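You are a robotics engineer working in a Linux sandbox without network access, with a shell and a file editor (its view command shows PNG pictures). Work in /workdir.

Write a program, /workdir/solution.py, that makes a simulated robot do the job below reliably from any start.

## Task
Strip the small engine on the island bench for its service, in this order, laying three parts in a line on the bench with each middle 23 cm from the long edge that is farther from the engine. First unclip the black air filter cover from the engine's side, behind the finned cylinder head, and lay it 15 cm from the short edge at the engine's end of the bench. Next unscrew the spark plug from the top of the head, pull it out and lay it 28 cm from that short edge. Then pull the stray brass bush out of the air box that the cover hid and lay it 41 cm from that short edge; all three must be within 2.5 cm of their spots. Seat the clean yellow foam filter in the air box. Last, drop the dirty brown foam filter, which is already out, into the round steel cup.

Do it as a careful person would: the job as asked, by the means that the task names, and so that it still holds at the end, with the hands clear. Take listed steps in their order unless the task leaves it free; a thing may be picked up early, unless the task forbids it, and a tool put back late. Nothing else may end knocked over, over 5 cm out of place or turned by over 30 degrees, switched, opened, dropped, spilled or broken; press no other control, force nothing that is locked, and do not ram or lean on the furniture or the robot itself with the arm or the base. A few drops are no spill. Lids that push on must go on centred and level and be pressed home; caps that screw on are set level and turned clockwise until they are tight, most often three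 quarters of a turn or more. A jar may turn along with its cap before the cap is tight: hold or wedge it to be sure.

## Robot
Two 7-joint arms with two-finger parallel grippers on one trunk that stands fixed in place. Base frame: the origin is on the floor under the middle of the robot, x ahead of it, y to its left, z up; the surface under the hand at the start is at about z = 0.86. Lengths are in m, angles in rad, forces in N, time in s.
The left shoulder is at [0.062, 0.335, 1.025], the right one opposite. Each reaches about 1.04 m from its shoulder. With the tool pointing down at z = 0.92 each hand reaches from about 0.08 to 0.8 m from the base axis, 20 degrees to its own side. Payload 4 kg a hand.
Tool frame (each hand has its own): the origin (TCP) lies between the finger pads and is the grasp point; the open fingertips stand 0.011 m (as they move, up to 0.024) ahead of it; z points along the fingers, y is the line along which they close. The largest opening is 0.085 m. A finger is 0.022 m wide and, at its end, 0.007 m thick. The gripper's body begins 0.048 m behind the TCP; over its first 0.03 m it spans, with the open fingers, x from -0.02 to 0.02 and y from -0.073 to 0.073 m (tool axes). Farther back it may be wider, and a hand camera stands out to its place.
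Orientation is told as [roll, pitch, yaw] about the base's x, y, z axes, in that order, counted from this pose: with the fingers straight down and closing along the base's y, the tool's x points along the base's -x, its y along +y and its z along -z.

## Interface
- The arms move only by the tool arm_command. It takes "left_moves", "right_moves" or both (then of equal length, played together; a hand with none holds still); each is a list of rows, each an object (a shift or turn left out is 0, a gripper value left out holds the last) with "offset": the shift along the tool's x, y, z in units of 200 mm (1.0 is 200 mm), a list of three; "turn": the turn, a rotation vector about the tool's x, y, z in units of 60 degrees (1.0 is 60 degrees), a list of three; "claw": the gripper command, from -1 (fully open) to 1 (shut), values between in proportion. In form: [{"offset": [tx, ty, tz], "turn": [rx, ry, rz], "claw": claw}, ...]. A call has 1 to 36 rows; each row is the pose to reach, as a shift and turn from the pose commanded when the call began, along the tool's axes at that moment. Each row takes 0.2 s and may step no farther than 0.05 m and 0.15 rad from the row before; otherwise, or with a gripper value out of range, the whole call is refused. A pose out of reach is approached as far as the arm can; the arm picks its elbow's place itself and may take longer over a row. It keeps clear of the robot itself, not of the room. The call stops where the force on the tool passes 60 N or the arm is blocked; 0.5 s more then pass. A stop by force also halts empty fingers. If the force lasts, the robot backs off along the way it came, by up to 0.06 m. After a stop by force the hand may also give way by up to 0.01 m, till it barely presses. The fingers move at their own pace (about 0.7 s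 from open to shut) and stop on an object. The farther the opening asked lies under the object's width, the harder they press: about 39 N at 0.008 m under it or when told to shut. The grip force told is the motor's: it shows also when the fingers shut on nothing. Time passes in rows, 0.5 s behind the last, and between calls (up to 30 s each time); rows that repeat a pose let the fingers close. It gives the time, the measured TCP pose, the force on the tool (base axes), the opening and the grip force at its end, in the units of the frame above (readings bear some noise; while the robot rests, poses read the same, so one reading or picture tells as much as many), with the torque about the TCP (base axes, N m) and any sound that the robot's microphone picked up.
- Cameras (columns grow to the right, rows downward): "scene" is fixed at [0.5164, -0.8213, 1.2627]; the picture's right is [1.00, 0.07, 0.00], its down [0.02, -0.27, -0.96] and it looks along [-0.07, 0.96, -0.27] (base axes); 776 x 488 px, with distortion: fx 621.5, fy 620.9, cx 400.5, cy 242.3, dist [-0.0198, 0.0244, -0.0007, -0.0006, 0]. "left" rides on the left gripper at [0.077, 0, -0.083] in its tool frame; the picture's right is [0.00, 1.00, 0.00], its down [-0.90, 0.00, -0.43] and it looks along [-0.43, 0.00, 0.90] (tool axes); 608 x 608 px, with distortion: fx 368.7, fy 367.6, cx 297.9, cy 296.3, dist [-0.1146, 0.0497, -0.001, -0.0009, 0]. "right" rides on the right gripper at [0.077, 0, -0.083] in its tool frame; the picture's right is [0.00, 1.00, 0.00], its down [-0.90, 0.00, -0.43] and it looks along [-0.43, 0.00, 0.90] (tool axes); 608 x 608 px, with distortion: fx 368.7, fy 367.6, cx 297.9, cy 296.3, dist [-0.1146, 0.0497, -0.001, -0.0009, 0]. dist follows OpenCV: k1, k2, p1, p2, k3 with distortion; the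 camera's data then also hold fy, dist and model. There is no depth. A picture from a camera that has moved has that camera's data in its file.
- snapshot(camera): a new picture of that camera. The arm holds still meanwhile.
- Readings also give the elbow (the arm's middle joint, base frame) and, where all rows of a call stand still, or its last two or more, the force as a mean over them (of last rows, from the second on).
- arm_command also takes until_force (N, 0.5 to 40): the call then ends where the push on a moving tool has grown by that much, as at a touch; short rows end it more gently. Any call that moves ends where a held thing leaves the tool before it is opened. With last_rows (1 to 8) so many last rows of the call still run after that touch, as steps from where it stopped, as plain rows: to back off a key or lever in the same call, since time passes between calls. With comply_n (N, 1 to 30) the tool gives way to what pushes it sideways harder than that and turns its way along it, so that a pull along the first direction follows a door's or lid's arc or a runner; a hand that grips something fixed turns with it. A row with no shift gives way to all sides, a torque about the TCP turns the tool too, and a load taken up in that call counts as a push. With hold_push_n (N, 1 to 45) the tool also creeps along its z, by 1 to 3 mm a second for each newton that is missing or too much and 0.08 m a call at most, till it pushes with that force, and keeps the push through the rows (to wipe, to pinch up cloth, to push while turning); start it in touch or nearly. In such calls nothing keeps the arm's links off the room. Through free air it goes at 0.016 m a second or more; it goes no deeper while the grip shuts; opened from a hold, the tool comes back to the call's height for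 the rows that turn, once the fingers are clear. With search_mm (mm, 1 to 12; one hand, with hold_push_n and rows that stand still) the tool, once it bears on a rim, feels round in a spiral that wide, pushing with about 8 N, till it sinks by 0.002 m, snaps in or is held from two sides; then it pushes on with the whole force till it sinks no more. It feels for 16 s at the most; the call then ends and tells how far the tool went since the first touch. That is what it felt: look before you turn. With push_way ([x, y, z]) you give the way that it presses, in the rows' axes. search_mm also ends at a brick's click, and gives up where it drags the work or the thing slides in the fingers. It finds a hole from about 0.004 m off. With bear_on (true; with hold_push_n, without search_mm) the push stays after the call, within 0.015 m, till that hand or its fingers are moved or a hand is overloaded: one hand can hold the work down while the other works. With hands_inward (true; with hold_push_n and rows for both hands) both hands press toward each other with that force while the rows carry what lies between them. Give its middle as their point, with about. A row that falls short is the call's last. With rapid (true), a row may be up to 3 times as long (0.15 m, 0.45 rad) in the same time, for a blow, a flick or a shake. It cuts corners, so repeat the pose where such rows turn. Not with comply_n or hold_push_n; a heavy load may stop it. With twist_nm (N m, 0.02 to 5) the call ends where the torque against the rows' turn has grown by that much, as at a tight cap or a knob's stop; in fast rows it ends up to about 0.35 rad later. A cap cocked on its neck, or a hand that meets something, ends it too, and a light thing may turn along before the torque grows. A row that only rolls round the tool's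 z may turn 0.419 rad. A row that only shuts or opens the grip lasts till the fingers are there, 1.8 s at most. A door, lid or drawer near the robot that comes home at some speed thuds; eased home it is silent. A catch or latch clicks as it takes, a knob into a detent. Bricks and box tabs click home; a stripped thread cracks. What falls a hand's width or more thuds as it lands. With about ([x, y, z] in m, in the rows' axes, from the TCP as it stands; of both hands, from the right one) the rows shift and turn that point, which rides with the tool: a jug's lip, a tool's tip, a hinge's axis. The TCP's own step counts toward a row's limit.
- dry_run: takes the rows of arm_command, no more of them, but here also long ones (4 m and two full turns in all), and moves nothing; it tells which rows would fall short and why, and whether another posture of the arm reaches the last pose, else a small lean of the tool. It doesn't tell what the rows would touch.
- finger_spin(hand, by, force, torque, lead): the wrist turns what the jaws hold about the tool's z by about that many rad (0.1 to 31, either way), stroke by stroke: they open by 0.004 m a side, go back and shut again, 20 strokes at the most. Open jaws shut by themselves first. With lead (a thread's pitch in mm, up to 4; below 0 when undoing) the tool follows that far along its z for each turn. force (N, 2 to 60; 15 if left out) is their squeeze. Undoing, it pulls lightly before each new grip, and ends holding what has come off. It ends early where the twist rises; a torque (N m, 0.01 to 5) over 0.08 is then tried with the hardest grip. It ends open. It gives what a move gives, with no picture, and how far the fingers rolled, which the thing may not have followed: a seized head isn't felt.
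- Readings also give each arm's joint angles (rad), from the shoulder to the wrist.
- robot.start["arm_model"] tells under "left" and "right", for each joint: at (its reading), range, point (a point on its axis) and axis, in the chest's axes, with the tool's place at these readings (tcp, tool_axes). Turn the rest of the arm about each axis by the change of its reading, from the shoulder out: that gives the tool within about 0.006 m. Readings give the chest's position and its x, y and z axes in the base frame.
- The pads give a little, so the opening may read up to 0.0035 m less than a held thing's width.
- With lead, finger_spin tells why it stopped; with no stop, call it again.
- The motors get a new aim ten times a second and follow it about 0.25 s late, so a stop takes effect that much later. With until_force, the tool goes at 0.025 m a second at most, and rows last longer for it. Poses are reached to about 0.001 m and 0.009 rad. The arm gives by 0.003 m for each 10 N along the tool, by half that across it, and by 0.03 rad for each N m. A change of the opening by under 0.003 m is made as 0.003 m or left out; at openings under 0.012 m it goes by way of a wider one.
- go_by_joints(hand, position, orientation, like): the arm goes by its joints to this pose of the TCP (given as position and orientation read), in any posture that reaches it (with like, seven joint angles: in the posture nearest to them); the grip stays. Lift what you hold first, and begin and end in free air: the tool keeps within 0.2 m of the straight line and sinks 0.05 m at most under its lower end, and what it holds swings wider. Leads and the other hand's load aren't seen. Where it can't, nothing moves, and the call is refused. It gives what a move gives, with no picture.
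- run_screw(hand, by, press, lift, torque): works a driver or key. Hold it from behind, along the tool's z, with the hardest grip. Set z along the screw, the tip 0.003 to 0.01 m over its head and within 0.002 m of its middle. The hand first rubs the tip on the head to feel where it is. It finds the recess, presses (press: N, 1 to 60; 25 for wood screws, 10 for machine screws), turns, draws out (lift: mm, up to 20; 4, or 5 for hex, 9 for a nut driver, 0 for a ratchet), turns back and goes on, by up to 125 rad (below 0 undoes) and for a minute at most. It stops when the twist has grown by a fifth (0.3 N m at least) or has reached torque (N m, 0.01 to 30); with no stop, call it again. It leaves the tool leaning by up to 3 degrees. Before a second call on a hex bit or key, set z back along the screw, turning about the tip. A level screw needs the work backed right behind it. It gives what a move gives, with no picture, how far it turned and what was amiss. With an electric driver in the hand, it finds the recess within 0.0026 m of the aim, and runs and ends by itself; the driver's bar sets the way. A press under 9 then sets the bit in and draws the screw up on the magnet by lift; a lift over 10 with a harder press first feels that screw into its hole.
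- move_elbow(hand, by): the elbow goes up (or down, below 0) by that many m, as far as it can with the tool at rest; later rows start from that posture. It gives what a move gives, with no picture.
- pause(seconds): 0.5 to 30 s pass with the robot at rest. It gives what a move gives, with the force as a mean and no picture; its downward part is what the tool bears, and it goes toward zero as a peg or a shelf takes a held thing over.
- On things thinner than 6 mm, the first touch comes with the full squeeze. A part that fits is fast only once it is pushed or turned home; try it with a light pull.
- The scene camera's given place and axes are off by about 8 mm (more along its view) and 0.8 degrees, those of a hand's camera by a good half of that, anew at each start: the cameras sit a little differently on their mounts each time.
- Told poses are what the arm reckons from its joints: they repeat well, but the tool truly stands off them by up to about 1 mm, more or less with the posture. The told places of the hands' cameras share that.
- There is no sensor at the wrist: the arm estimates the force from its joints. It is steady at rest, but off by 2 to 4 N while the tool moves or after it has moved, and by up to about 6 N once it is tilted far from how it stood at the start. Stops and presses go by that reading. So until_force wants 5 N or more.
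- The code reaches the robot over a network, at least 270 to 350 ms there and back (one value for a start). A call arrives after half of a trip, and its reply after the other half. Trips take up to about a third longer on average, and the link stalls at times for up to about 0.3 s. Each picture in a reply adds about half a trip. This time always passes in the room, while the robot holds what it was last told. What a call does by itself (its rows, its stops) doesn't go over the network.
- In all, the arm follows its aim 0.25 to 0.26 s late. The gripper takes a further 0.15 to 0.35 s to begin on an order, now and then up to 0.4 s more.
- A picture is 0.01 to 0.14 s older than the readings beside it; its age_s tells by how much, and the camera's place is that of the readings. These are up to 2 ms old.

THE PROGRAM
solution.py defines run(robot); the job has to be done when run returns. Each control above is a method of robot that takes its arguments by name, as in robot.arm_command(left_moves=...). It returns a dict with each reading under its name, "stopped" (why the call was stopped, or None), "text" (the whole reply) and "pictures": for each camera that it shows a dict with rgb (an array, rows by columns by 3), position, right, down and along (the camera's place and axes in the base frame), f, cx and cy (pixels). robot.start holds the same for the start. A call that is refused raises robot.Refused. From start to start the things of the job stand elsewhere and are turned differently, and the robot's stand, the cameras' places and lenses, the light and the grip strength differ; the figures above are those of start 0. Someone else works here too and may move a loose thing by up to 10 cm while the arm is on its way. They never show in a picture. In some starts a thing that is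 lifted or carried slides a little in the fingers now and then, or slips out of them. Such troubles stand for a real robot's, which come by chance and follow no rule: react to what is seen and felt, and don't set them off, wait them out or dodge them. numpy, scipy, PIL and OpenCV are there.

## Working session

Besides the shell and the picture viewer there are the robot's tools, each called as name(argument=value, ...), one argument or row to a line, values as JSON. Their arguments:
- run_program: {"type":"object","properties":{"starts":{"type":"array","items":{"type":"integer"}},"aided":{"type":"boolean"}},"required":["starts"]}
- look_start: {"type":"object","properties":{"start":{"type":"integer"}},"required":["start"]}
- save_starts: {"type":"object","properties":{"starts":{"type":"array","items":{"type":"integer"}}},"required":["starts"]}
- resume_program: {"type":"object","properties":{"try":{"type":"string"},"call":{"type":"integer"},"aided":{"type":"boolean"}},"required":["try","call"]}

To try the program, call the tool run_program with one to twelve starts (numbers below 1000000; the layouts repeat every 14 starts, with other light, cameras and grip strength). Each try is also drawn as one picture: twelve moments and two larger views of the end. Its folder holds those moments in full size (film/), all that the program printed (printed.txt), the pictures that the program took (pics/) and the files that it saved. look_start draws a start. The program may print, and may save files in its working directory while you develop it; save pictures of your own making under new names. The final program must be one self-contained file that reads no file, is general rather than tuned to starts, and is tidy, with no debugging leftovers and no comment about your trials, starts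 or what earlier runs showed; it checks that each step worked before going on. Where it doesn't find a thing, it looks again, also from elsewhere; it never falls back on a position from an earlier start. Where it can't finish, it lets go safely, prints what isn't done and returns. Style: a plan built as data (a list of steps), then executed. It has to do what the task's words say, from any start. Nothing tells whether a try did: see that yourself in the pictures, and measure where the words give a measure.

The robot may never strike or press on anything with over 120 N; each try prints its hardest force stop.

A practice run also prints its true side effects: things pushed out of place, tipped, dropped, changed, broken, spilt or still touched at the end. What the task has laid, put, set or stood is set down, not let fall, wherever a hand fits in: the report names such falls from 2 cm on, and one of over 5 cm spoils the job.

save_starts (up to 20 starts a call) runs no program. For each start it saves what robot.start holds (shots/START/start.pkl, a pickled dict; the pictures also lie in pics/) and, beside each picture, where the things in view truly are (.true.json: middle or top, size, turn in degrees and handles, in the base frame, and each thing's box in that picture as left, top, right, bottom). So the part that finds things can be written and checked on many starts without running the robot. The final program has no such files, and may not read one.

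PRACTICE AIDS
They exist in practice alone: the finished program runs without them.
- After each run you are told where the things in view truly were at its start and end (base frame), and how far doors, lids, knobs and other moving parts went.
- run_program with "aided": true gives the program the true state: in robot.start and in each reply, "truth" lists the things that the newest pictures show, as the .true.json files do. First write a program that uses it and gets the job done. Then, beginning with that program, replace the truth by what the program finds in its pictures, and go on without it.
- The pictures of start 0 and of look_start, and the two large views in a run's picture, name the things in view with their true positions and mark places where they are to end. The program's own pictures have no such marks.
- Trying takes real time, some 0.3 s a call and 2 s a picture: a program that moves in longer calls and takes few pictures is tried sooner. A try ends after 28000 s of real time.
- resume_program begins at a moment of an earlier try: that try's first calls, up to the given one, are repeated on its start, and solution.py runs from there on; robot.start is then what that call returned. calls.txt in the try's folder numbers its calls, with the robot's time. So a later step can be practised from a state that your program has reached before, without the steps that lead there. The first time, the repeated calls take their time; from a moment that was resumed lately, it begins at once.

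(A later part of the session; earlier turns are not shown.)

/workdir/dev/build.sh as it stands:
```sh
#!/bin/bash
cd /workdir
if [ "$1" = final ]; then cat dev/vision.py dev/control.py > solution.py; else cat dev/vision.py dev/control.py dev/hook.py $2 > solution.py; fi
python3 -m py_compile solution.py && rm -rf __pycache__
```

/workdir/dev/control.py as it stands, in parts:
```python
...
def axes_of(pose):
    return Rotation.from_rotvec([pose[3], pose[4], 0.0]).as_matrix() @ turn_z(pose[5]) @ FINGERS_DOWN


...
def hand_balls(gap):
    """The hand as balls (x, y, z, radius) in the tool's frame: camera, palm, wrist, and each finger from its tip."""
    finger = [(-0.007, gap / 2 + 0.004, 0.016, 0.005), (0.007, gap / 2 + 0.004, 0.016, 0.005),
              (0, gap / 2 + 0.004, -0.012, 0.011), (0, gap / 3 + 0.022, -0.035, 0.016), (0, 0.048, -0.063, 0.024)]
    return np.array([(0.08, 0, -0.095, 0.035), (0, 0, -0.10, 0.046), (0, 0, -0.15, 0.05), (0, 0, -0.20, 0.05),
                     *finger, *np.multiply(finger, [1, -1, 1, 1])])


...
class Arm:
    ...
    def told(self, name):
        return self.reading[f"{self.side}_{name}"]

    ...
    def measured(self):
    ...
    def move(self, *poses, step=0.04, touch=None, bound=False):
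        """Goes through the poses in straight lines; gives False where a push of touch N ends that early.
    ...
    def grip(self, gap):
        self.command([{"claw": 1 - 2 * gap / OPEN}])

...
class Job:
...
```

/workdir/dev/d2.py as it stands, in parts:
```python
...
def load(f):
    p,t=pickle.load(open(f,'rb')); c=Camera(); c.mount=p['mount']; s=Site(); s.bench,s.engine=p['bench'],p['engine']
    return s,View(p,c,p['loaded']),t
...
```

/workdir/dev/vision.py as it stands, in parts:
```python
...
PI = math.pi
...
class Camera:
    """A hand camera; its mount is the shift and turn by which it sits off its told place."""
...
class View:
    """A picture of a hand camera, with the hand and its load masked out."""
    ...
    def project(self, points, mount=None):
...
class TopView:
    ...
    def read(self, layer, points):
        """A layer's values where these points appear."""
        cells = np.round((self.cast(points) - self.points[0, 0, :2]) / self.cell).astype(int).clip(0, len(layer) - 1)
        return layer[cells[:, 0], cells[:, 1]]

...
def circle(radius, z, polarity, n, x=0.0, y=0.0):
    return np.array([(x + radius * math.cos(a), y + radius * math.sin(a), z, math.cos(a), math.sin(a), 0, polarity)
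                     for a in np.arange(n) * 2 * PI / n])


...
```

View /workdir/z.png

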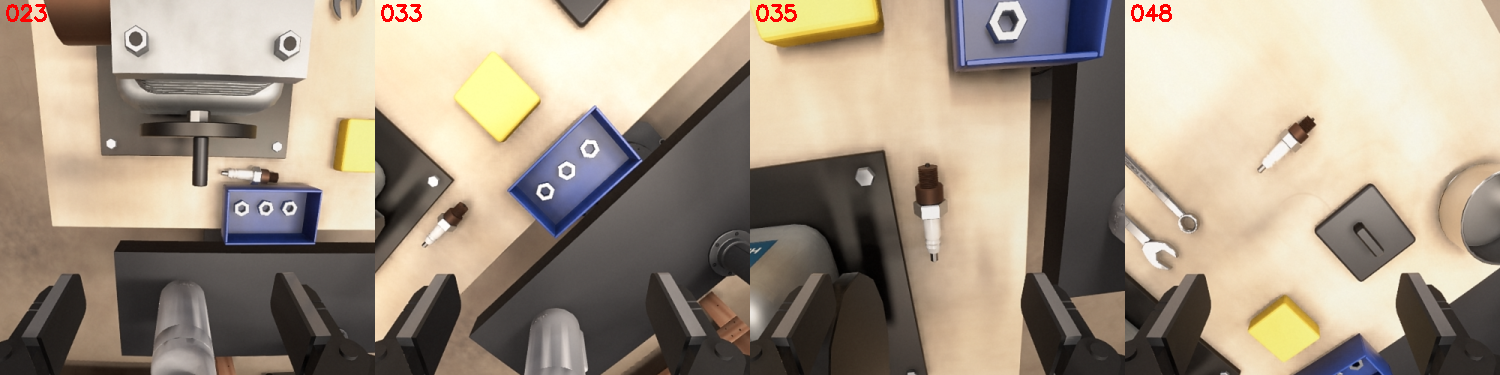

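```bash
cd /workdir; cat > /tmp/v.py <<'E'
def _run(robot):
    job=Job(robot); a=job.right; out=[]
    for h,g in ((0,0.0),(-PI/2,0.0),(0,0.038)):
        a.move(np.array([0.5,-0.48,1.12,0,0,h])); a.grip(g)
        out.append((robot.r.snapshot(camera='scene')['pictures']['scene'],a.measured(),g))
    _pk.dump(out,open('hand.pk','wb'))
E
dev/build.sh dev /tmp/v.py
```

```text
(no output)
```

run_program(
  starts=[0],
  aided=true,
)

```text
start 0: the program ran to its end; ended at 20 s after 10 calls; force stops 0; side effects: none; picture: runs/034_start0/film.png
truly, at the start (base frame, m): air filter cover middle [0.58, 0.305, 1.036], turned 0.0 degrees; island bench top top [1.05, 0.07, 0.86], turned 0.0 degrees; sooty spark plug middle [0.47, 0.27, 1.067], turned 0.0 degrees; new foam air filter middle [0.37, 0.05, 0.872]; engine air box top [0.58, 0.305, 0.989], turned 0.0 degrees; dirty foam air filter middle [0.77, -0.2, 0.872]; steel parts cup middle [0.659, -0.194, 0.885], turned -143.0 degrees; front left head bolt middle [0.426, 0.226, 1.051], turned to 150.0 degrees (shut 0.0, open 240.0); back left head bolt middle [0.426, 0.314, 1.051], turned to 240.0 degrees (shut 0.0, open 240.0); front right head bolt middle [0.514, 0.226, 1.051], turned to 150.0 degrees (shut 0.0, open 240.0); back right head bolt middle [0.514, 0.314, 1.051], turned to 240.0 degrees (shut 0.0, open 240.0); engine flywheel middle [0.378, 0.27, 0.937], turned to 0.0 degrees (shut 0.0, open 360.0); oil filler cap middle [0.558, 0.215, 0.991], turned 0.0 degrees; nut bin middle [0.29, 0.17, 0.88], turned -180.0 degrees; hex nut middle [0.29, 0.172, 0.868], turned -160.0 degrees; hex nut middle [0.29, 0.139, 0.868], turned -140.0 degrees
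truly, at the end (base frame, m): air filter cover middle [0.58, 0.305, 1.036], turned 0.0 degrees; island bench top top [1.05, 0.07, 0.86], turned 0.0 degrees; sooty spark plug middle [0.47, 0.27, 1.067], turned 0.0 degrees; new foam air filter middle [0.37, 0.05, 0.872]; engine air box top [0.58, 0.305, 0.989], turned 0.0 degrees; dirty foam air filter middle [0.77, -0.2, 0.872]; steel parts cup middle [0.659, -0.194, 0.885], turned -143.0 degrees; front left head bolt middle [0.426, 0.226, 1.051], turned to 150.0 degrees (shut 0.0, open 240.0); back left head bolt middle [0.426, 0.314, 1.051], turned to 240.0 degrees (shut 0.0, open 240.0); front right head bolt middle [0.514, 0.226, 1.051], turned to 150.0 degrees (shut 0.0, open 240.0); engine flywheel middle [0.378, 0.27, 0.937], turned to 0.0 degrees (shut 0.0, open 360.0); oil filler cap middle [0.558, 0.215, 0.991], turned 0.0 degrees; nut bin middle [0.29, 0.17, 0.88], turned -180.0 degrees; hex nut middle [0.29, 0.172, 0.868], turned -160.0 degrees; hex nut middle [0.29, 0.139, 0.868], turned -140.0 degrees; hex nut middle [0.29, 0.205, 0.868], turned -180.0 degrees
truly, parts that move: front left head bolt turns from 0 (shut) to 240 (open) degrees: 150 at the start, 150 to 150 on the way, 150 at the end; back left head bolt turns from 0 (shut) to 240 (open) degrees: 240 at the start, 240 to 240 on the way, 240 at the end; front right head bolt turns from 0 (shut) to 240 (open) degrees: 150 at the start, 150 to 150 on the way, 150 at the end; back right head bolt turns from 0 (shut) to 240 (open) degrees: 240 at the start, 240 to 240 on the way, 240 at the end; engine flywheel turns from 0 (shut) to 360 (open) degrees: 0 at the start, 0 to 0 on the way, 0 at the end
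```

```bash
cd /workdir; cat > dev/hb.py <<'E'
import sys,glob,pickle,numpy as np
exec(open('/workdir/dev/vision.py').read()+open('/workdir/dev/control.py').read())
ims=[]
for p,pose,g in pickle.load(open(glob.glob('/workdir/runs/034*/hand.pk')[0],'rb')):
    v=View(p,Camera()); K=2; im=cv2.resize(np.ascontiguousarray(p['rgb'][...,::-1]),None,fx=K,fy=K,interpolation=cv2.INTER_CUBIC); im=np.uint8(255*(im/255)**0.6)
    for b in hand_balls(g):
        c=pose[:3]+axes_of(pose)@b[:3]; u=v.project(c)*K; r=b[3]*p['f']/((c-p['position'])@v.told[2])*K
        cv2.circle(im,tuple(int(x) for x in u),int(r),(0,255,0),1)
    u=np.int32(v.project(pose[:3])*K); im=cv2.copyMakeBorder(im,400,400,400,400,0)
    ims.append(im[u[1]+400-560:u[1]+400+120,u[0]+400-280:u[0]+400+280])
cv2.imwrite('/workdir/z.png',np.hstack(ims))
E
python3 dev/hb.py
```

```text
(no output)
```

View /workdir/z.png

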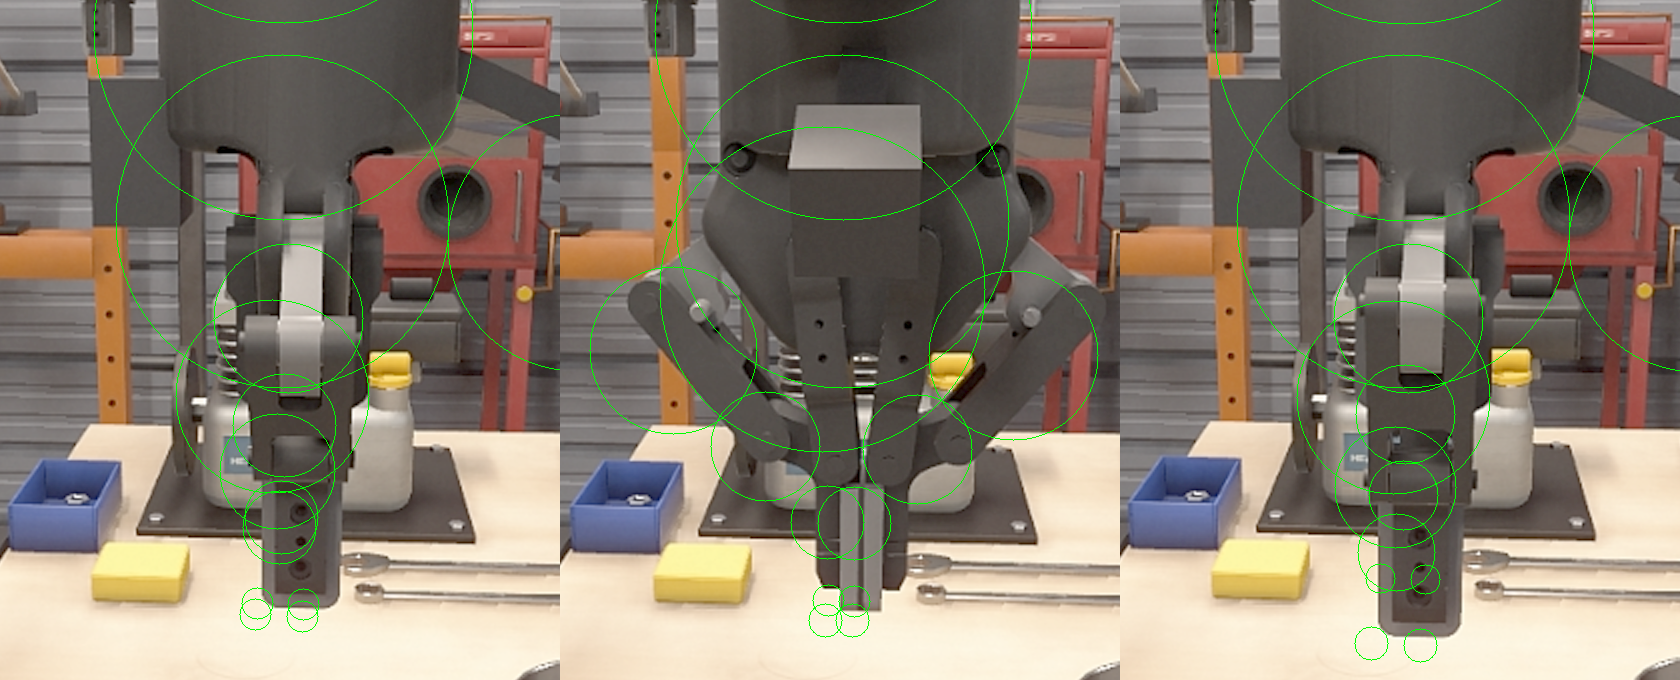

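```bash
cd /workdir && ls dev && wc -l dev/vision.py dev/control.py && cat dev/control.py
```

```text
build.sh
cal.pkl
cal.py
control.py
control_v1.py
control_v2.py
control_v3.py
control_v4.py
conv.py
cr.py
d2.py
drops.py
ds.py
e1.py
e2.py
e3.py
e4.py
ev.py
f.sh
geo.py
h.py
hb.py
hook.py
lg.sh
lib.py
m.py
mont.py
ov.py
q.py
s.sh
score.py
show.py
slide.py
solution_13of14.py
solution_14of14.py
t1.py
t2.py
t3.py
t4.py
t5.py
t6.py
t7.py
t8.py
v1.py
vision.py
vision_v1.py
vision_v2.py
vision_v3.py
vision_v4.py
  441 dev/vision.py
  787 dev/control.py
 1228 total


# ---------------------------------------------------------------- the arms
# A hand's pose is (x, y, z, lean about x, lean about y, heading); the heading is the side that its camera is on.

OPEN = 0.085
FINGERS_DOWN = np.diag([1.0, -1.0, -1.0])
CAMERA_IN_TOOL = np.array([0.077, 0.0, -0.083])
WRIST_BEHIND, WRIST_REACH = 0.31, 0.70
ROWS_A_CALL = 20


class Setback(Exception):
    """Something went wrong that another attempt may mend."""


def axes_of(pose):
    return Rotation.from_rotvec([pose[3], pose[4], 0.0]).as_matrix() @ turn_z(pose[5]) @ FINGERS_DOWN


def lean_of(pose):
    return math.hypot(pose[3], pose[4])


def shifted(pose, by):
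    return pose + [*by, 0.0, 0.0, 0.0]


def lifted(pose, by):
    return shifted(pose, by * UP)


def swung(pose, angle):
    """A hand's pose turned about the vertical through the origin."""
    turn = turn_z(angle)
    return np.array([*turn @ pose[:3], *turn[:2, :2] @ pose[3:5], pose[5] + angle])


def fingertip_drop(pose, gap):
    """How far the lowest corner of the fingertips hangs under the TCP."""
    x, y, z = axes_of(pose)[2]
    return 0.011 * abs(x) + (gap / 2 + 0.007) * abs(y) - (0.024 - 0.013 * (gap / OPEN) ** 2.2) * z


def hand_balls(gap):
    """The hand as balls (x, y, z, radius) in the tool's frame: camera, palm, wrist, and each finger from its tip."""
    finger = [(-0.007, gap / 2 + 0.004, 0.016, 0.005), (0.007, gap / 2 + 0.004, 0.016, 0.005),
              (0, gap / 2 + 0.004, -0.012, 0.011), (0, gap / 3 + 0.022, -0.035, 0.016), (0, 0.048, -0.063, 0.024)]
    return np.array([(0.08, 0, -0.095, 0.035), (0, 0, -0.10, 0.046), (0, 0, -0.15, 0.05), (0, 0, -0.20, 0.05),
                     *finger, *np.multiply(finger, [1, -1, 1, 1])])


def fingertips_on(point, lean, heading):
    """The pose in which the shut fingertips bear on a point."""
    x, y, z = axes_of([*point, *lean, heading]).T
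    tip = 0.024 * z - 0.011 * x * np.tanh(10 * x[2]) - 0.007 * y * np.tanh(10 * y[2])
    return np.array([*point - tip, *lean, heading])


class Arm:
    def __init__(self, robot, side, rest, last_place):
        self.robot, self.side, self.last_place = robot, side, last_place
        self.camera, self.reading = Camera(), robot.start
        self.mirror = 1 if side == "right" else -1
        self.shoulder = np.add(robot.start["chest position"], robot.start["arm_model"][side]["point"][1])
        self.rest = self.stance(rest)
        self.aim = self.measured()
        self.load = None  # the thing that it holds
        self.hold = None  # the hand's pose, from that thing's foot, that sets it down

    def told(self, name):
        return self.reading[f"{self.side}_{name}"]

    def bearing(self, place):
        return math.atan2(place[1] - self.shoulder[1], place[0] - self.shoulder[0])

    def measured(self):
        axes = Rotation.from_euler("xyz", self.told("orientation")).as_matrix() @ turn_z(PI) @ FINGERS_DOWN
        hinge = np.cross(-UP, axes[:, 2])
        lean = hinge / max(np.linalg.norm(hinge), 1e-9) * math.acos(np.clip(-axes[2, 2], -1, 1))
        ahead = Rotation.from_rotvec(-lean).apply(axes[:, 0])
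        roll = self.mirror * self.told("joint angles")[6]
        heading = nearest_turn(math.atan2(ahead[1], ahead[0]), self.bearing(self.told("position")) + roll, 2 * PI)
        return np.array([*self.told("position"), *lean[:2], heading])

    def stance(self, point, heading=None, lean=0.0):
        """The pose at a point that leans away from the shoulder by at least lean, and as far as the reach needs."""
        way, out, up = self.bearing(point), apart(point, self.shoulder), point[2] - self.shoulder[2]
        while lean < 0.9 and WRIST_REACH < math.hypot(out - WRIST_BEHIND * math.sin(lean),
                                                      up + WRIST_BEHIND * math.cos(lean)):
            lean += 0.02
        return np.array([*point, lean * math.sin(way), -lean * math.cos(way), way if heading is None else heading])

    def reaches(self, pose):
        return np.linalg.norm(pose[:3] - WRIST_BEHIND * axes_of(pose)[:, 2] - self.shoulder) < WRIST_REACH

    def viewpoint(self, point, distance, heading=None):
        """The pose from which the camera sees a point clear of the fingers."""
        sight = CAMERA_IN_TOOL + distance * np.array([-0.1, 0.0, 1.0])
        pose = self.stance(point + sight[2] * UP, heading, 0.15)
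        return np.array([*point - axes_of(pose) @ sight, *pose[3:]])

    def command(self, rows, **options):
        try:
            self.reading = self.robot.arm_command(**{f"{self.side}_moves": rows}, **options)
        except self.robot.Refused as refusal:
            raise Setback(f"a move was refused: {refusal}") from refusal

    def move(self, *poses, step=0.04, touch=None, bound=False):
        """Goes through the poses in straight lines; gives False where a push of touch N ends that early.

        A bound hand bears on something, so that its readings are no guide to its aim."""
        path, last = [], self.aim
        for pose in poses:
            change = pose - last
            rows = max(np.linalg.norm(change[:3]) / step, (lean_of(change) + abs(change[5])) / 0.14)
            path += list(np.linspace(last, pose, math.ceil(rows - 1e-3) + 1)[1:])
            last = pose
        for first in range(0, len(path), ROWS_A_CALL):
            part, axes = path[first:first + ROWS_A_CALL], axes_of(self.aim)
            self.command([{"offset": list((pose[:3] - self.aim[:3]) @ axes / 0.2),
                           "turn": list(Rotation.from_matrix(axes.T @ axes_of(pose)).as_rotvec() / (PI / 3))}
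                          for pose in part], **({"until_force": touch} if touch else {}))
            stopped, off = self.reading["stopped"], self.measured() - part[-1]
            astray = not bound and (np.linalg.norm(off[:3]) > 0.008 or np.linalg.norm(off[3:]) > 0.05)
            self.aim = part[-1] + off * (1 if stopped or astray else 0 if bound else 0.5)
            self.check_load()
            if stopped and touch:
                return False
            if stopped or astray:
                raise Setback(f"the {self.side} arm did not arrive: {stopped or 'out of reach'}")
        return True

    def twisted(self):
        """Whether the shoulder or the wrist has turned over, which costs reach and brings the elbow down."""
        joints = self.told("joint angles")
        return abs(joints[2]) > 1.2 or joints[5] < 0.0

    def untwist(self):
        way = self.bearing(self.aim)
        plain = [self.mirror * way, 0.3, 0.0, 1.4, 0.0, 1.5, self.mirror * (self.aim[5] - way)]
        with suppress(self.robot.Refused):
            self.reading = self.robot.go_by_joints(hand=self.side, position=self.told("position"),
                                                   orientation=self.told("orientation"), like=plain)
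        self.aim = self.measured()
        self.check_load()

    def check_load(self):
        if self.load is not None:
            self.last_place[self.load] = self.aim
            if not self.grips():
                self.grip(self.load.squeeze)  # the squeeze may have eased only for a moment
            if not self.grips():
                lost, self.load = self.load, None
                raise Setback(f"the {lost.name} slipped out of the fingers")

    def lower(self, *poses):
        """Goes down into a place that should be free."""
        if not self.move(*poses, step=0.01, touch=8):
            raise Setback("something is in the hand's way")

    def touch_down(self, pose):
        """Feels down for a support that is expected at pose."""
        self.move(lifted(pose, 0.018))
        for _ in range(3):
            before = self.aim[2]
            self.move(lifted(pose, -0.015), step=0.005, touch=5)
            if self.aim[2] < pose[2] + 0.004 or before - self.aim[2] < 0.002:
                break

    def drag(self, shift):
        """Goes sideways while it bears lightly on what is under it."""
        axes = axes_of(self.aim)
        self.command([{"offset": list(share * shift @ axes / 0.2)} for share in np.linspace(0.05, 1, ROWS_A_CALL)],
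                     hold_push_n=6, push_way=list(-UP @ axes), until_force=15)
        self.aim = self.measured()

    def rise(self, by, step=0.04):
        self.move(lifted(self.aim, by), step=step)

    def grip(self, gap):
        self.command([{"claw": 1 - 2 * gap / OPEN}])

    def grips(self):
        return self.told("grip_force") > 1.0 and self.told("finger_gap") > 0.005

    def seize(self, thing, hold):
        self.grip(thing.squeeze)
        if not self.grips():
            raise Setback(f"the fingers missed the {thing.name}")
        if self.told("finger_gap") > thing.width + 0.007:
            raise Setback(f"the fingers caught more than the {thing.name}")
        self.load, self.hold = thing, hold

    def release(self, *gaps):
        self.load = None
        for gap in gaps:
            self.grip(gap)

    def look(self):
        if self.load is None and self.told("finger_gap") < OPEN - 0.005:
            self.grip(OPEN)
        return View(self.robot.snapshot(camera=self.side)["pictures"][self.side], self.camera, self.load is not None)


# ---------------------------------------------------------------- finding, taking and laying things

@dataclass(frozen=True)
class Thing:
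    name: str
    finder: Callable
    ledges: tuple = ()       # on which it may come to lie if it falls
    radius: float = 0.0      # half its length as it lies
    crowns: tuple = ()       # points on its top, by which it can be slid
    slides: tuple = tuple(np.arange(12) * PI / 6)  # the ways in which it slides and does not roll
    width: float = 0.0       # between the faces that are gripped
    opening: float = OPEN    # of the fingers on their way down
    squeeze: float = 0.0     # the opening asked for while it is held
    tips: float = 0.0        # height of the fingertips over its foot
    waist: float = 0.0       # height of the gripped place over its foot
    symmetry: float = PI     # turn after which it can be gripped alike
    handles: tuple = (0.0,)  # where along it, from its middle, it may be gripped


FOAM = dict(radius=0.031, crowns=((0, 0, 0.02),), width=0.06, opening=0.082, squeeze=0.046, symmetry=PI / 2)
COVER = Thing("air filter cover", find_cover, (ON_HEAD,), radius=0.043, crowns=((0, 0, 0.032),),
              width=0.012, opening=0.04, tips=0.0155, waist=0.024)
PLUG = Thing("spark plug", find_plug, (ON_HEAD,), radius=0.033, crowns=((0, 0, 0.021), (0.02, 0, 0.02)),
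             slides=(-0.15, 0.0, 0.15, PI - 0.15, PI, PI + 0.15),
             width=0.019, opening=0.038, tips=0.002, waist=0.01,
             handles=(-0.019, 0.023))  # its round parts, as the hexagon would roll between the fingers
BUSH = Thing("brass bush", find_bush, (ON_HEAD,), radius=0.013, crowns=((0, 0, 0.012),),
             width=0.026, opening=0.038, tips=0.003, waist=0.007, symmetry=PI / 6)
CLEAN_FOAM = Thing("clean filter", find_clean_foam, (ON_HEAD, ON_BOX), tips=0.013, waist=0.018, **FOAM)
DIRTY_FOAM = Thing("dirty filter", find_dirty_foam, tips=0.007, waist=0.014, **FOAM)
CUP = Thing("steel cup", find_cup)

CARRY_Z, OVER_ENGINE_Z, FREE_AIR_Z = BENCH_Z + 0.105, HEAD_Z + 0.085, HEAD_Z + 0.17
ENGINE_ZONE = ((-0.20, -0.17), (0.24, 0.24))
WAY_ROUND_ENGINE = [(0.215, 0.035, 0), (0.215, -0.16, 0)]  # over open bench, from the air box on
SEARCH_GRID = [(u, v, 0) for u in (0.13, 0.32, 0.51) for v in (0.12, 0.28, 0.44, 0.62)] + [(0.06, 0.56, 0), (0.24, 0.76, 0)]
UNMOVED = 0.015
CRAMPED = 1.5


def outside(points, area):
    """How far points lie outside a rectangle or a block; below 0 within it."""
    points = points[..., :len(area[0])]
    beyond = np.maximum(area[0] - points, points - area[1])
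    return np.linalg.norm(beyond.clip(0), axis=-1) + beyond.max(-1).clip(None, 0)


def grasp_pose(arm, thing, foot, heading, lean=0.0):
    pose = arm.stance(foot + 0.07 * UP, heading, lean)
    height = thing.tips + max(fingertip_drop(pose, gap) for gap in (thing.opening, thing.squeeze or thing.width))
    along = axes_of(pose)[:, 2]
    return np.array([*foot + thing.waist * UP + along * (height - thing.waist) / along[2], *pose[3:]])


def delivery_pose(arm, foot):
    """The pose that stands the load at foot. The hand leans outward; if steeply, half sideways to spare the wrist."""
    hold = arm.hold
    if lean_of(hold) > 0.05:
        way = arm.bearing(foot) + (arm.mirror if lean_of(hold) > 0.4 else 0.0)
        hold = swung(hold, way - math.atan2(hold[3], -hold[4]))
    pose = max(hold, arm.stance(foot + 0.07 * UP, hold[5]), key=lean_of)
    return np.array([*foot + Rotation.from_rotvec([*pose[3:5] - hold[3:5], 0.0]).apply(hold[:3]), *pose[3:]])


def take(arm, thing, foot, heading, lean=0.0, handle=(0.0, 0.0, 0.0)):
    """Grips the thing that stands at foot, from somewhere over it."""
    pose = grasp_pose(arm, thing, foot + handle, heading, lean)
    arm.grip(thing.opening)
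    arm.lower(lifted(pose, 0.04), pose)
    arm.seize(thing, shifted(pose, -foot))


class Surroundings:
    """What a top view shows round a loose thing, and the room that this leaves an arm's hand."""

    def __init__(self, job, arm, thing, pose, top):
        self.job, self.arm, self.thing, self.pose, self.top = job, arm, thing, pose, top
        self.clutter, self.room = clutter(top), room_to_bin(top)
        self.ahead = arm.bearing(pose)

    def clearance(self, pose, gap=0.0):
        """How far the hand keeps off the engine and the bin on its approach to a pose; below 0 if it cuts in."""
        high, near = self.job.approach(self.arm, pose)
        steps, hand = (*np.linspace(high, near, 5), *np.linspace(near, pose, 4)[1:]), hand_balls(gap)
        balls = np.vstack([step[:3] + hand[:, :3] @ axes_of(step).T for step in steps])
        room = [outside(local(self.job.site.engine, balls), block) for block in ENGINE_BLOCKS]
        beside_bin = self.top.read(self.room, balls * (1 - UP) + BENCH_Z * UP)
        room.append(np.hypot(beside_bin, (balls[:, 2] - BIN_RIM_Z).clip(0)))
        return np.min(room - np.tile(hand[:, 3], len(steps)))

    def crowding(self, foot, heading):
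        """How much is in the way of a grip: other things, the engine or, on its head, the bolts."""
        thing = self.thing
        sweep = np.linspace(thing.width / 2 + 0.006, thing.opening / 2 + 0.014, 4)
        fingers = placed(at(foot, heading), list(product((-0.012, 0, 0.012), (*sweep, *-sweep), [foot[2]])))
        if foot[2] > BENCH_Z:
            from_bolts = np.linalg.norm(np.abs(local(self.job.site.engine, fingers)[:, :2]) - BOLT_OFFSET, axis=1)
< truncated lines 356-467 >
...""
        start, shift = place.way_out()
        high, near = self.approach(arm, start)
        self.travel(arm, high)
        arm.grip(0.0)
        if arm.move(near, lifted(start, 0.018), step=0.02, touch=8):
            arm.touch_down(start)
            arm.drag(shift)
        high, near = self.approach(arm, lifted(arm.aim, 0.015))
        arm.move(lifted(arm.aim, 0.015), near, high)
        self.last_place[place.thing] = place.pose + shift

    def approach(self, arm, pose):
        """The two poses on the way to a low one: at a safe height, and straight behind it."""
        near = shifted(pose, -0.09 * axes_of(pose)[:, 2])
        return self.made_safe(arm, arm.stance(near[:3], near[5])), near

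    def fetch(self, arm, thing, heading=None):
        """Picks up a loose thing, after a last look from close over it; gives False if it is nowhere."""
        pose, top = self.locate(arm, thing)
        for _ in range(4):
            if pose is None:
                return False
            place = Surroundings(self, arm, thing, pose, top)
            crowding, heading, _ = place.clearest_grip(heading)
            if crowding > CRAMPED and top.z == BENCH_Z:
                self.slide_clear(arm, place)
                pose, top = self.locate(arm, thing)
                continue
            self.travel(arm, lifted(grasp_pose(arm, thing, at(pose, top.z), heading), 0.08))
            expected, level = pose, top.z
            pose, top = self.find(thing, arm.look())
            if pose is None:
                pose, top = self.locate(arm, thing)
            if pose is not None and top.z == level and apart(pose, expected) < UNMOVED:
                self.home.setdefault(thing, pose)
                _, heading, handle = Surroundings(self, arm, thing, pose, top).clearest_grip(heading)
                take(arm, thing, at(pose, top.z), heading, handle=handle)
                return True
        raise Setback(f"the {thing.name} does not stay where it can be gripped")

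    def set_down(self, arm, place):
        pose, opening = delivery_pose(arm, at(place, BENCH_Z)), arm.load.opening
        self.travel(arm, lifted(pose, 0.05))
        arm.touch_down(pose)
        gap = arm.told("finger_gap")
        arm.release(gap + 0.006, max(opening, min(gap + 0.014, OPEN)))
        arm.rise(0.06)


# ---------------------------------------------------------------- the steps

FROM_LONG_EDGE = 0.23
SPOT_TOLERANCE = 0.018
PLUG_GRIP_Z = HEAD_Z + 0.029
PLUG_AT_A_SLANT = np.array([0.0085, 0.0, HEAD_Z + 0.031, 0.0, 0.7, 0.0])
PLUG_LAID_FLAT = np.array([-0.005, 0.0, 0.025, 0.0, -0.62, 0.0])
STROKE = 2 * PI / 3
BOX_RIM = rectangle(0.039, 0.037, BOX_RIM_Z, 0)[:, :3]


def sight(view, outline, near=None):
    """The flat pose of the bench's corner or the cylinder head in a view, or None."""
    cell, fine, span = (0.004, 0.015, 0.3) if outline is BENCH_CORNER else (0.002, 0.04, 0.2)
    if near is None:
        pose, score = search(view, outline, view.middle(outline[0, 2]), span, np.arange(-0.4, 0.41, fine), cell)
    else:
        pose, score = search(view, outline, near, 0.035, near[2] + fine * np.arange(-4, 5), cell)
    normals = trace(view, outline, pose, 8)[2]
    both_ways = len(normals) > 20 and np.linalg.svd(normals, compute_uv=False)[1] > 2.5
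    return pose if score > 0.33 and both_ways else None


def sight_first(job, arm, outline, places, distance):
    for place in places:
        view = job.look_at(arm, at(place, outline[0, 2]), distance, 0.0)
        pose = sight(view, outline)
        if pose is not None:
            return view, pose
    raise Setback("the bench's corner or the engine was not found")


def survey(job):
    """Sights the bench's corner and the cylinder head from several sides, which also shows how the cameras sit."""
    left, right = job.left, job.right
    first = right.look()
    view, corner = sight_first(job, right, BENCH_CORNER, [(0.42, -0.2), (0.42, 0.0), (0.42, -0.4), (0.6, -0.2)], 0.45)
    corner_views = [view, first, job.look_at(right, placed(corner, [0.1, 0.1, BENCH_Z]), 0.28, corner[2] + 1.7),
                    job.look_at(left, placed(corner, [0.1, 0.18, BENCH_Z]), 0.42)]
    beside = placed(corner, [(0.25, 0.6, 0), (0.25, 0.45, 0), (0.25, 0.72, 0), (0.45, 0.6, 0)])
    view, head = sight_first(job, left, HEAD_TOP, beside, 0.3)
    head_views = [view]
    for spin in (-PI / 2, PI / 2):
        job.travel(left, left.stance(at(head, HEAD_Z + 0.115), head[2] + spin))
        head_views.append(left.look())
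    head_views.append(job.look_at(left, placed(head, [0.05, 0.01, HEAD_Z]), 0.23, head[2]))
    heads = [(view, pose) for view in head_views if (pose := sight(view, HEAD_TOP, head)) is not None]
    corners = [(view, pose) for view in corner_views if (pose := sight(view, BENCH_CORNER, corner)) is not None]
    if len(heads) < 3 or len(corners) < 3 or job.site.measure(heads, corners) > 0.6:
        job.site = Site()
        raise Setback("the views of the bench and the engine do not agree")
    job.overviews = corner_views + head_views[:1]


def surveyed(job):
    return job.site.engine is not None


def find_in_box(job, finder):
    """A thing's flat pose (or None) on the air box's floor and the top view, from up to three sides."""
    box = job.site.box
    for distance, spin in ((0.22, 0.0), (0.27, 0.9), (0.24, -0.9)):
        view = job.look_at(job.left, at(box, BOX_FLOOR_Z), distance, box[2] + spin)
        pose, top = job.site.find(finder, view, [IN_BOX])
        if top.z == BOX_FLOOR_Z:
            return pose, top
    return None, top


def unclip_cover(job):
    arm, box = job.left, job.site.box
    foot = at(box, BOX_RIM_Z - 0.005)
    job.travel(arm, lifted(grasp_pose(arm, COVER, foot, box[2]), 0.07))
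    take(arm, COVER, foot, box[2])
    arm.rise(0.022, step=0.005)


def unscrew_plug(job):
    """Turns the plug anticlockwise, stroke by stroke, until it follows a light pull."""
    arm, engine = job.left, job.site.engine

    def stroke_start():
        return arm.stance(at(engine, PLUG_GRIP_Z), engine[2] - STROKE / 2)

    def mid_plane():
        pose = arm.measured()
        across = axes_of(pose)[:2, 1]
        return [*across, across @ pose[:2]]

    job.travel(arm, lifted(stroke_start(), 0.06))
    arm.grip(0.04)
    arm.lower(stroke_start())
    for _ in range(24):
        arm.grip(0.0)
        if not arm.grips():
            raise Setback("the fingers missed the spark plug")
        planes = [mid_plane()]
        arm.move(arm.aim + [0, 0, 0, 0, 0, STROKE], bound=True)
        planes.append(mid_plane())
        height = arm.measured()[2]
        arm.move(lifted(arm.aim, 0.004), bound=True)
        free = arm.measured()[2] - height > 0.0025
        arm.move(lifted(arm.aim, -0.004), bound=True)
        arm.grip(0.036)
        # The gripped plug draws the hand onto its mid-plane, so two grips tell its axis better than the camera.
        axis = np.linalg.solve(np.array(planes)[:, :2], np.array(planes)[:, 2])
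        if apart(axis, engine) < 0.006:
            engine[:2] = axis
        arm.move(stroke_start())
        if free:
            return
    raise Setback("the spark plug does not come free")


def remove_plug(job):
    """Takes the unscrewed plug out at a slant, so that a mild lean the other way lays it flat."""
    arm, engine = job.left, job.site.engine
    unscrew_plug(job)
    pose = shifted(swung(PLUG_AT_A_SLANT, engine[2] - STROKE), at(engine, 0.0))
    arm.move(arm.stance(at(engine, PLUG_GRIP_Z), pose[5]), pose)
    arm.seize(PLUG, PLUG_LAID_FLAT)
    arm.rise(0.024, step=0.005)


def centre_bush(job, pose):
    """Draws the bush away from the box's walls with the shut fingertips on its top, allowing for their sliding."""
    arm, box = job.left, job.site.box
    offset = local(box, at(pose, 0.0)).clip([-0.02, -0.014, 0.0], [0.02, 0.014, 0.0])
    start = arm.stance(placed(box, offset + (BOX_FLOOR_Z + 0.036) * UP), box[2])
    job.travel(arm, lifted(start, 0.07))
    arm.grip(0.0)
    arm.lower(lifted(start, 0.018))
    arm.touch_down(start)
    arm.move(shifted(arm.aim, at(1.5 * (box - pose), -0.001)), step=0.003, bound=True)
    arm.rise(0.07)


def pull_bush(job):
    arm, box = job.left, job.site.box
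    for _ in range(3):
        pose, _ = find_in_box(job, find_bush)
        if pose is None:
            raise Setback("the bush is not to be seen in the air box")
        x, y, _ = local(box, at(pose, 0.0))
        if abs(x) < 0.012 and abs(y) < 0.005:
            foot = placed(box, [x, np.clip(y, -0.002, 0.002), BOX_FLOOR_Z])
            arm.move(lifted(grasp_pose(arm, BUSH, foot, box[2], lean=0.25), 0.09))
            take(arm, BUSH, foot, box[2], lean=0.25)
            arm.rise(0.05, step=0.02)
            return
        centre_bush(job, pose)
    raise Setback("the bush lies too near to the air box's wall")


def spot(job, from_short_edge):
    return placed(job.site.bench, [from_short_edge, FROM_LONG_EDGE, BENCH_Z])


def strip(part, take_off, from_short_edge, job):
    """Takes a part off the engine, or up from where it has come to lie, and lays it on its spot."""
    job.home[part] = spot(job, from_short_edge)
    if job.left.load is None and not (part in job.last_place and job.fetch(job.left, part)):
        take_off(job)
    job.set_down(job.left, job.home[part])


def lies_on_spot(part, from_short_edge, job):
    pose, _ = job.locate(job.left, part)
    return pose is not None and apart(pose, spot(job, from_short_edge)) < SPOT_TOLERANCE


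def fetch_filter(job, arm, foam, heading=None):
    """Picks up a filter, and a second time if it sits off the middle of the fingers."""
    found = job.fetch(arm, foam, heading)
    if found and abs(foam_offset(arm.look(), arm.aim[:3] - arm.hold[:3], arm.aim[5])) > 0.006:
        arm.release(foam.opening)
        arm.rise(0.06)
        found = job.fetch(arm, foam, heading)
    if not found:
        raise Setback(f"the {foam.name} was not found")


def press_filter(arm, floor, heading):
    """Presses a filter lightly down onto the floor under it with the fingertips."""
    pose = arm.stance(floor + 0.046 * UP, heading)
    arm.move(lifted(pose, 0.05))
    arm.grip(0.03)
    arm.touch_down(pose)
    arm.rise(0.06)


def seat_filter(job):
    """Lets the filter into the box as far as the fingers fit, then presses it home."""
    arm, box = job.left, job.site.box
    if arm.load is None and not (CLEAN_FOAM in job.home and filter_is_seated(job)):
        fetch_filter(job, arm, CLEAN_FOAM, box[2])
    if arm.load is not None:
        pose = shifted(swung(arm.hold, box[2] - arm.hold[5]), at(box, BOX_FLOOR_Z + 0.02))
        job.travel(arm, lifted(pose, 0.035))
        arm.move(pose, step=0.005, touch=5)
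        arm.release(0.058, 0.072)
        arm.rise(0.045)
    press_filter(arm, at(box, BOX_FLOOR_Z), box[2])


def filter_is_seated(job):
    pose, top = find_in_box(job, find_clean_foam)
    return pose is not None and top.read(yellow(top), placed(job.site.box, BOX_RIM)).mean() < 0.08


def locate_cup(job):
    """The cup's flat pose, once two looks in a row agree, and the top view."""
    for _ in range(4):
        expected = job.last_place.get(CUP)
        cup, top = job.locate(job.right, CUP)
        if cup is None:
            break
        if expected is not None and apart(cup, expected) < UNMOVED:
            return cup, top
    raise Setback("the steel cup was not found")


def discard_filter(job):
    """Drops the filter from the cup's mouth, then sees to it that no corner stays caught on the wall."""
    arm = job.right
    if arm.load is None:
        if filter_is_in_cup(job):
            return
        fetch_filter(job, arm, DIRTY_FOAM)
    cup, _ = locate_cup(job)
    pose = delivery_pose(arm, at(cup, CUP_RIM_Z - 0.007))  # any deeper, the opening fingers would jam in the cup
    job.travel(arm, lifted(pose, 0.035))
    if not shows_cup(arm.look(), cup):
        raise Setback("the steel cup is no longer under the hand")
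    arm.move(pose, step=0.01, touch=5)
    arm.release(0.072)
    arm.rise(0.04)
    press_filter(arm, at(cup, CUP_FLOOR_Z), pose[5])


def filter_is_in_cup(job):
    cup, top = locate_cup(job)
    middle = top.cast(at(cup, CUP_RIM_Z - 0.02)[None])[0]
    return any(cv2.contourArea(np.float32(blob)) > 0.0012 and apart(blob.mean(0), middle) < 0.03
               for blob in top.blobs(brown(top), 0.018))


# ---------------------------------------------------------------- the plan

ATTEMPTS = 6


@dataclass(frozen=True)
class Step:
    what: str
    do: Callable
    check: Callable


def make_plan():
    parts = [("unclip", COVER, unclip_cover, 0.15),
             ("unscrew", PLUG, remove_plug, 0.28),
             ("pull out", BUSH, pull_bush, 0.41)]
    return [
        Step("measure the bench and the engine", survey, surveyed),
        *(Step(f"{verb} the {part.name} and lay it on its spot",
               partial(strip, part, take_off, from_short_edge), partial(lies_on_spot, part, from_short_edge))
          for verb, part, take_off, from_short_edge in parts),
        Step("seat the clean filter in the air box", seat_filter, filter_is_seated),
        Step("drop the dirty filter into the steel cup", discard_filter, filter_is_in_cup),
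    ]


def tried(what, action, *arguments):
    """The action's result; False, and a printed word, where it meets a setback or a picture it cannot read."""
    try:
        return action(*arguments)
    except (Setback, ValueError, cv2.error) as setback:
        print(f"{what}: {setback}")
        return False


def back_off(job):
    """Takes the empty hands up and away from whatever they are near."""
    for arm in (job.left, job.right):
        if arm.load is None:
            if arm.grips():
                arm.grip(min(OPEN, arm.told("finger_gap") + 0.012))
            arm.move(job.made_safe(arm, arm.aim))


def attempt(job, step):
    back_off(job)
    step.do(job)
    if not step.check(job):
        raise Setback("not right yet")
    return True


def carry_out(job, step):
    return any(tried(step.what, attempt, job, step) for _ in range(ATTEMPTS))


def withdraw(job):
    """Sets down what a hand still holds and parks both arms."""
    for arm in (job.left, job.right):
        if arm.load is not None:
            job.set_down(arm, job.home[arm.load])
    back_off(job)
    job.park(job.left)
    job.park(job.right)
    return True


def run(robot):
    job, plan = Job(robot), make_plan()
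    undone = list(plan)
    while undone and carry_out(job, undone[0]):
        undone.pop(0)
    if not undone:
        # Someone may have moved a thing meanwhile, so every result is checked once more.
        undone = [step for step in plan if not (tried(step.what, step.check, job) or carry_out(job, step))]
    any(tried("clear the hands", withdraw, job) for _ in range(ATTEMPTS))
    print("Not done: " + "; ".join(step.what for step in undone) if undone else "The job is done.")
```

```bash
cd /workdir && sed -n 340,475p dev/control.py
```

```text
                return start, shift
        raise Setback(f"the {self.thing.name} lies out of the fingers' reach")


class Job:
    def __init__(self, robot):
        self.site = Site()
        self.overviews = []
        self.last_place = {}  # where each loose thing was last seen or held
        self.home = {}        # where on the bench each thing that has been handled can be put down
        self.left = Arm(robot, "left", np.array([0.35, 0.45, 1.22]), self.last_place)
        self.right = Arm(robot, "right", np.array([0.30, -0.46, 1.20]), self.last_place)

    def other(self, arm):
        return self.right if arm is self.left else self.left

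    def made_safe(self, arm, pose):
        """The pose, raised over what stands there and leaning as far as the reach then needs."""
        engine = self.site.engine
        clearance = 0.0 if engine is None else max(0.0, outside(local(engine, pose[:3]), ENGINE_ZONE))
        pose = lifted(pose, max(pose[2], CARRY_Z, OVER_ENGINE_Z - 2.5 * clearance) - pose[2])
        return max(pose, arm.stance(pose[:3], pose[5]), key=lean_of)

    def travel(self, arm, goal):
        """Goes up, across and down, once the other arm is out of the way."""
        if goal is not arm.rest:
            self.park(self.other(arm))
        if arm.twisted():
            arm.move(self.made_safe(arm, lifted(arm.aim, max(0.0, FREE_AIR_Z - arm.aim[2]))))
            arm.untwist()
        arm.move(*(self.made_safe(arm, pose) for pose in self.route(arm, goal)), goal)

    def route(self, arm, goal):
        """The poses on the way to goal. A load goes round the engine to and from the air box, not over it."""
        corners = [arm.aim, goal]
        if arm.load is not None:
            leaves, enters = (apart(end, self.site.box) < 0.06 for end in corners)
            if leaves != enters:
                corners[1:1] = placed(self.site.engine, WAY_ROUND_ENGINE)[::1 if leaves else -1]
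        covered = np.cumsum([0.0, *map(apart, corners, corners[1:])])
        path = np.linspace(arm.aim, goal, math.ceil(covered[-1] / 0.03) + 2)
        for axis in (0, 1):
            path[:, axis] = np.interp(np.linspace(0, covered[-1], len(path)), covered, [end[axis] for end in corners])
        return path

    def park(self, arm):
        if np.linalg.norm(arm.aim[:3] - arm.rest[:3]) > 0.02:
            self.travel(arm, arm.rest)

    def look_at(self, arm, point, distance, heading=None):
        self.travel(arm, self.made_safe(arm, arm.viewpoint(point, distance, heading)))
        return arm.look()

    def find(self, thing, view):
        pose, top = self.site.find(thing.finder, view, thing.ledges)
        if pose is not None:
            self.last_place[thing] = pose
        return pose, top

    def locate(self, arm, thing):
        """Looks where the thing last was, then all over the bench; gives its flat pose (or None) and the top view."""
        for view in self.overviews:
            if thing not in self.last_place:
                self.find(thing, view)
        hints = [self.last_place[thing]] if thing in self.last_place else []
        grid = [place for place in placed(self.site.bench, SEARCH_GRID)
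                if apart(place, arm.shoulder) < 0.9 and apart(place, self.other(arm).rest) > 0.22]
        for place in hints + sorted(grid, key=partial(apart, (hints or [arm.aim])[0])):
            pose, top = self.find(thing, self.look_at(arm, at(place, BENCH_Z), 0.29))
            if pose is not None:
                break
        return pose, top

    def slide_clear(self, arm, place):
        """Slides a thing out of a cramped place under the shut fingertips."""
        start, shift = place.way_out()
        high, near = self.approach(arm, start)
        self.travel(arm, high)
        arm.grip(0.0)
        if arm.move(near, lifted(start, 0.018), step=0.02, touch=8):
            arm.touch_down(start)
            arm.drag(shift)
        high, near = self.approach(arm, lifted(arm.aim, 0.015))
        arm.move(lifted(arm.aim, 0.015), near, high)
        self.last_place[place.thing] = place.pose + shift

    def approach(self, arm, pose):
        """The two poses on the way to a low one: at a safe height, and straight behind it."""
        near = shifted(pose, -0.09 * axes_of(pose)[:, 2])
        return self.made_safe(arm, arm.stance(near[:3], near[5])), near

    def fetch(self, arm, thing, heading=None):
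        """Picks up a loose thing, after a last look from close over it; gives False if it is nowhere."""
        pose, top = self.locate(arm, thing)
        for _ in range(4):
            if pose is None:
                return False
            place = Surroundings(self, arm, thing, pose, top)
            crowding, heading, _ = place.clearest_grip(heading)
            if crowding > CRAMPED and top.z == BENCH_Z:
                self.slide_clear(arm, place)
                pose, top = self.locate(arm, thing)
                continue
            self.travel(arm, lifted(grasp_pose(arm, thing, at(pose, top.z), heading), 0.08))
            expected, level = pose, top.z
            pose, top = self.find(thing, arm.look())
            if pose is None:
                pose, top = self.locate(arm, thing)
            if pose is not None and top.z == level and apart(pose, expected) < UNMOVED:
                self.home.setdefault(thing, pose)
                _, heading, handle = Surroundings(self, arm, thing, pose, top).clearest_grip(heading)
                take(arm, thing, at(pose, top.z), heading, handle=handle)
                return True
        raise Setback(f"the {thing.name} does not stay where it can be gripped")

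    def set_down(self, arm, place):
        pose, opening = delivery_pose(arm, at(place, BENCH_Z)), arm.load.opening
        self.travel(arm, lifted(pose, 0.05))
        arm.touch_down(pose)
        gap = arm.told("finger_gap")
        arm.release(gap + 0.006, max(opening, min(gap + 0.014, OPEN)))
        arm.rise(0.06)


# ---------------------------------------------------------------- the steps

FROM_LONG_EDGE = 0.23
SPOT_TOLERANCE = 0.018
PLUG_GRIP_Z = HEAD_Z + 0.029
PLUG_AT_A_SLANT = np.array([0.0085, 0.0, HEAD_Z + 0.031, 0.0, 0.7, 0.0])
PLUG_LAID_FLAT = np.array([-0.005, 0.0, 0.025, 0.0, -0.62, 0.0])
STROKE = 2 * PI / 3
BOX_RIM = rectangle(0.039, 0.037, BOX_RIM_Z, 0)[:, :3]


def sight(view, outline, near=None):
```

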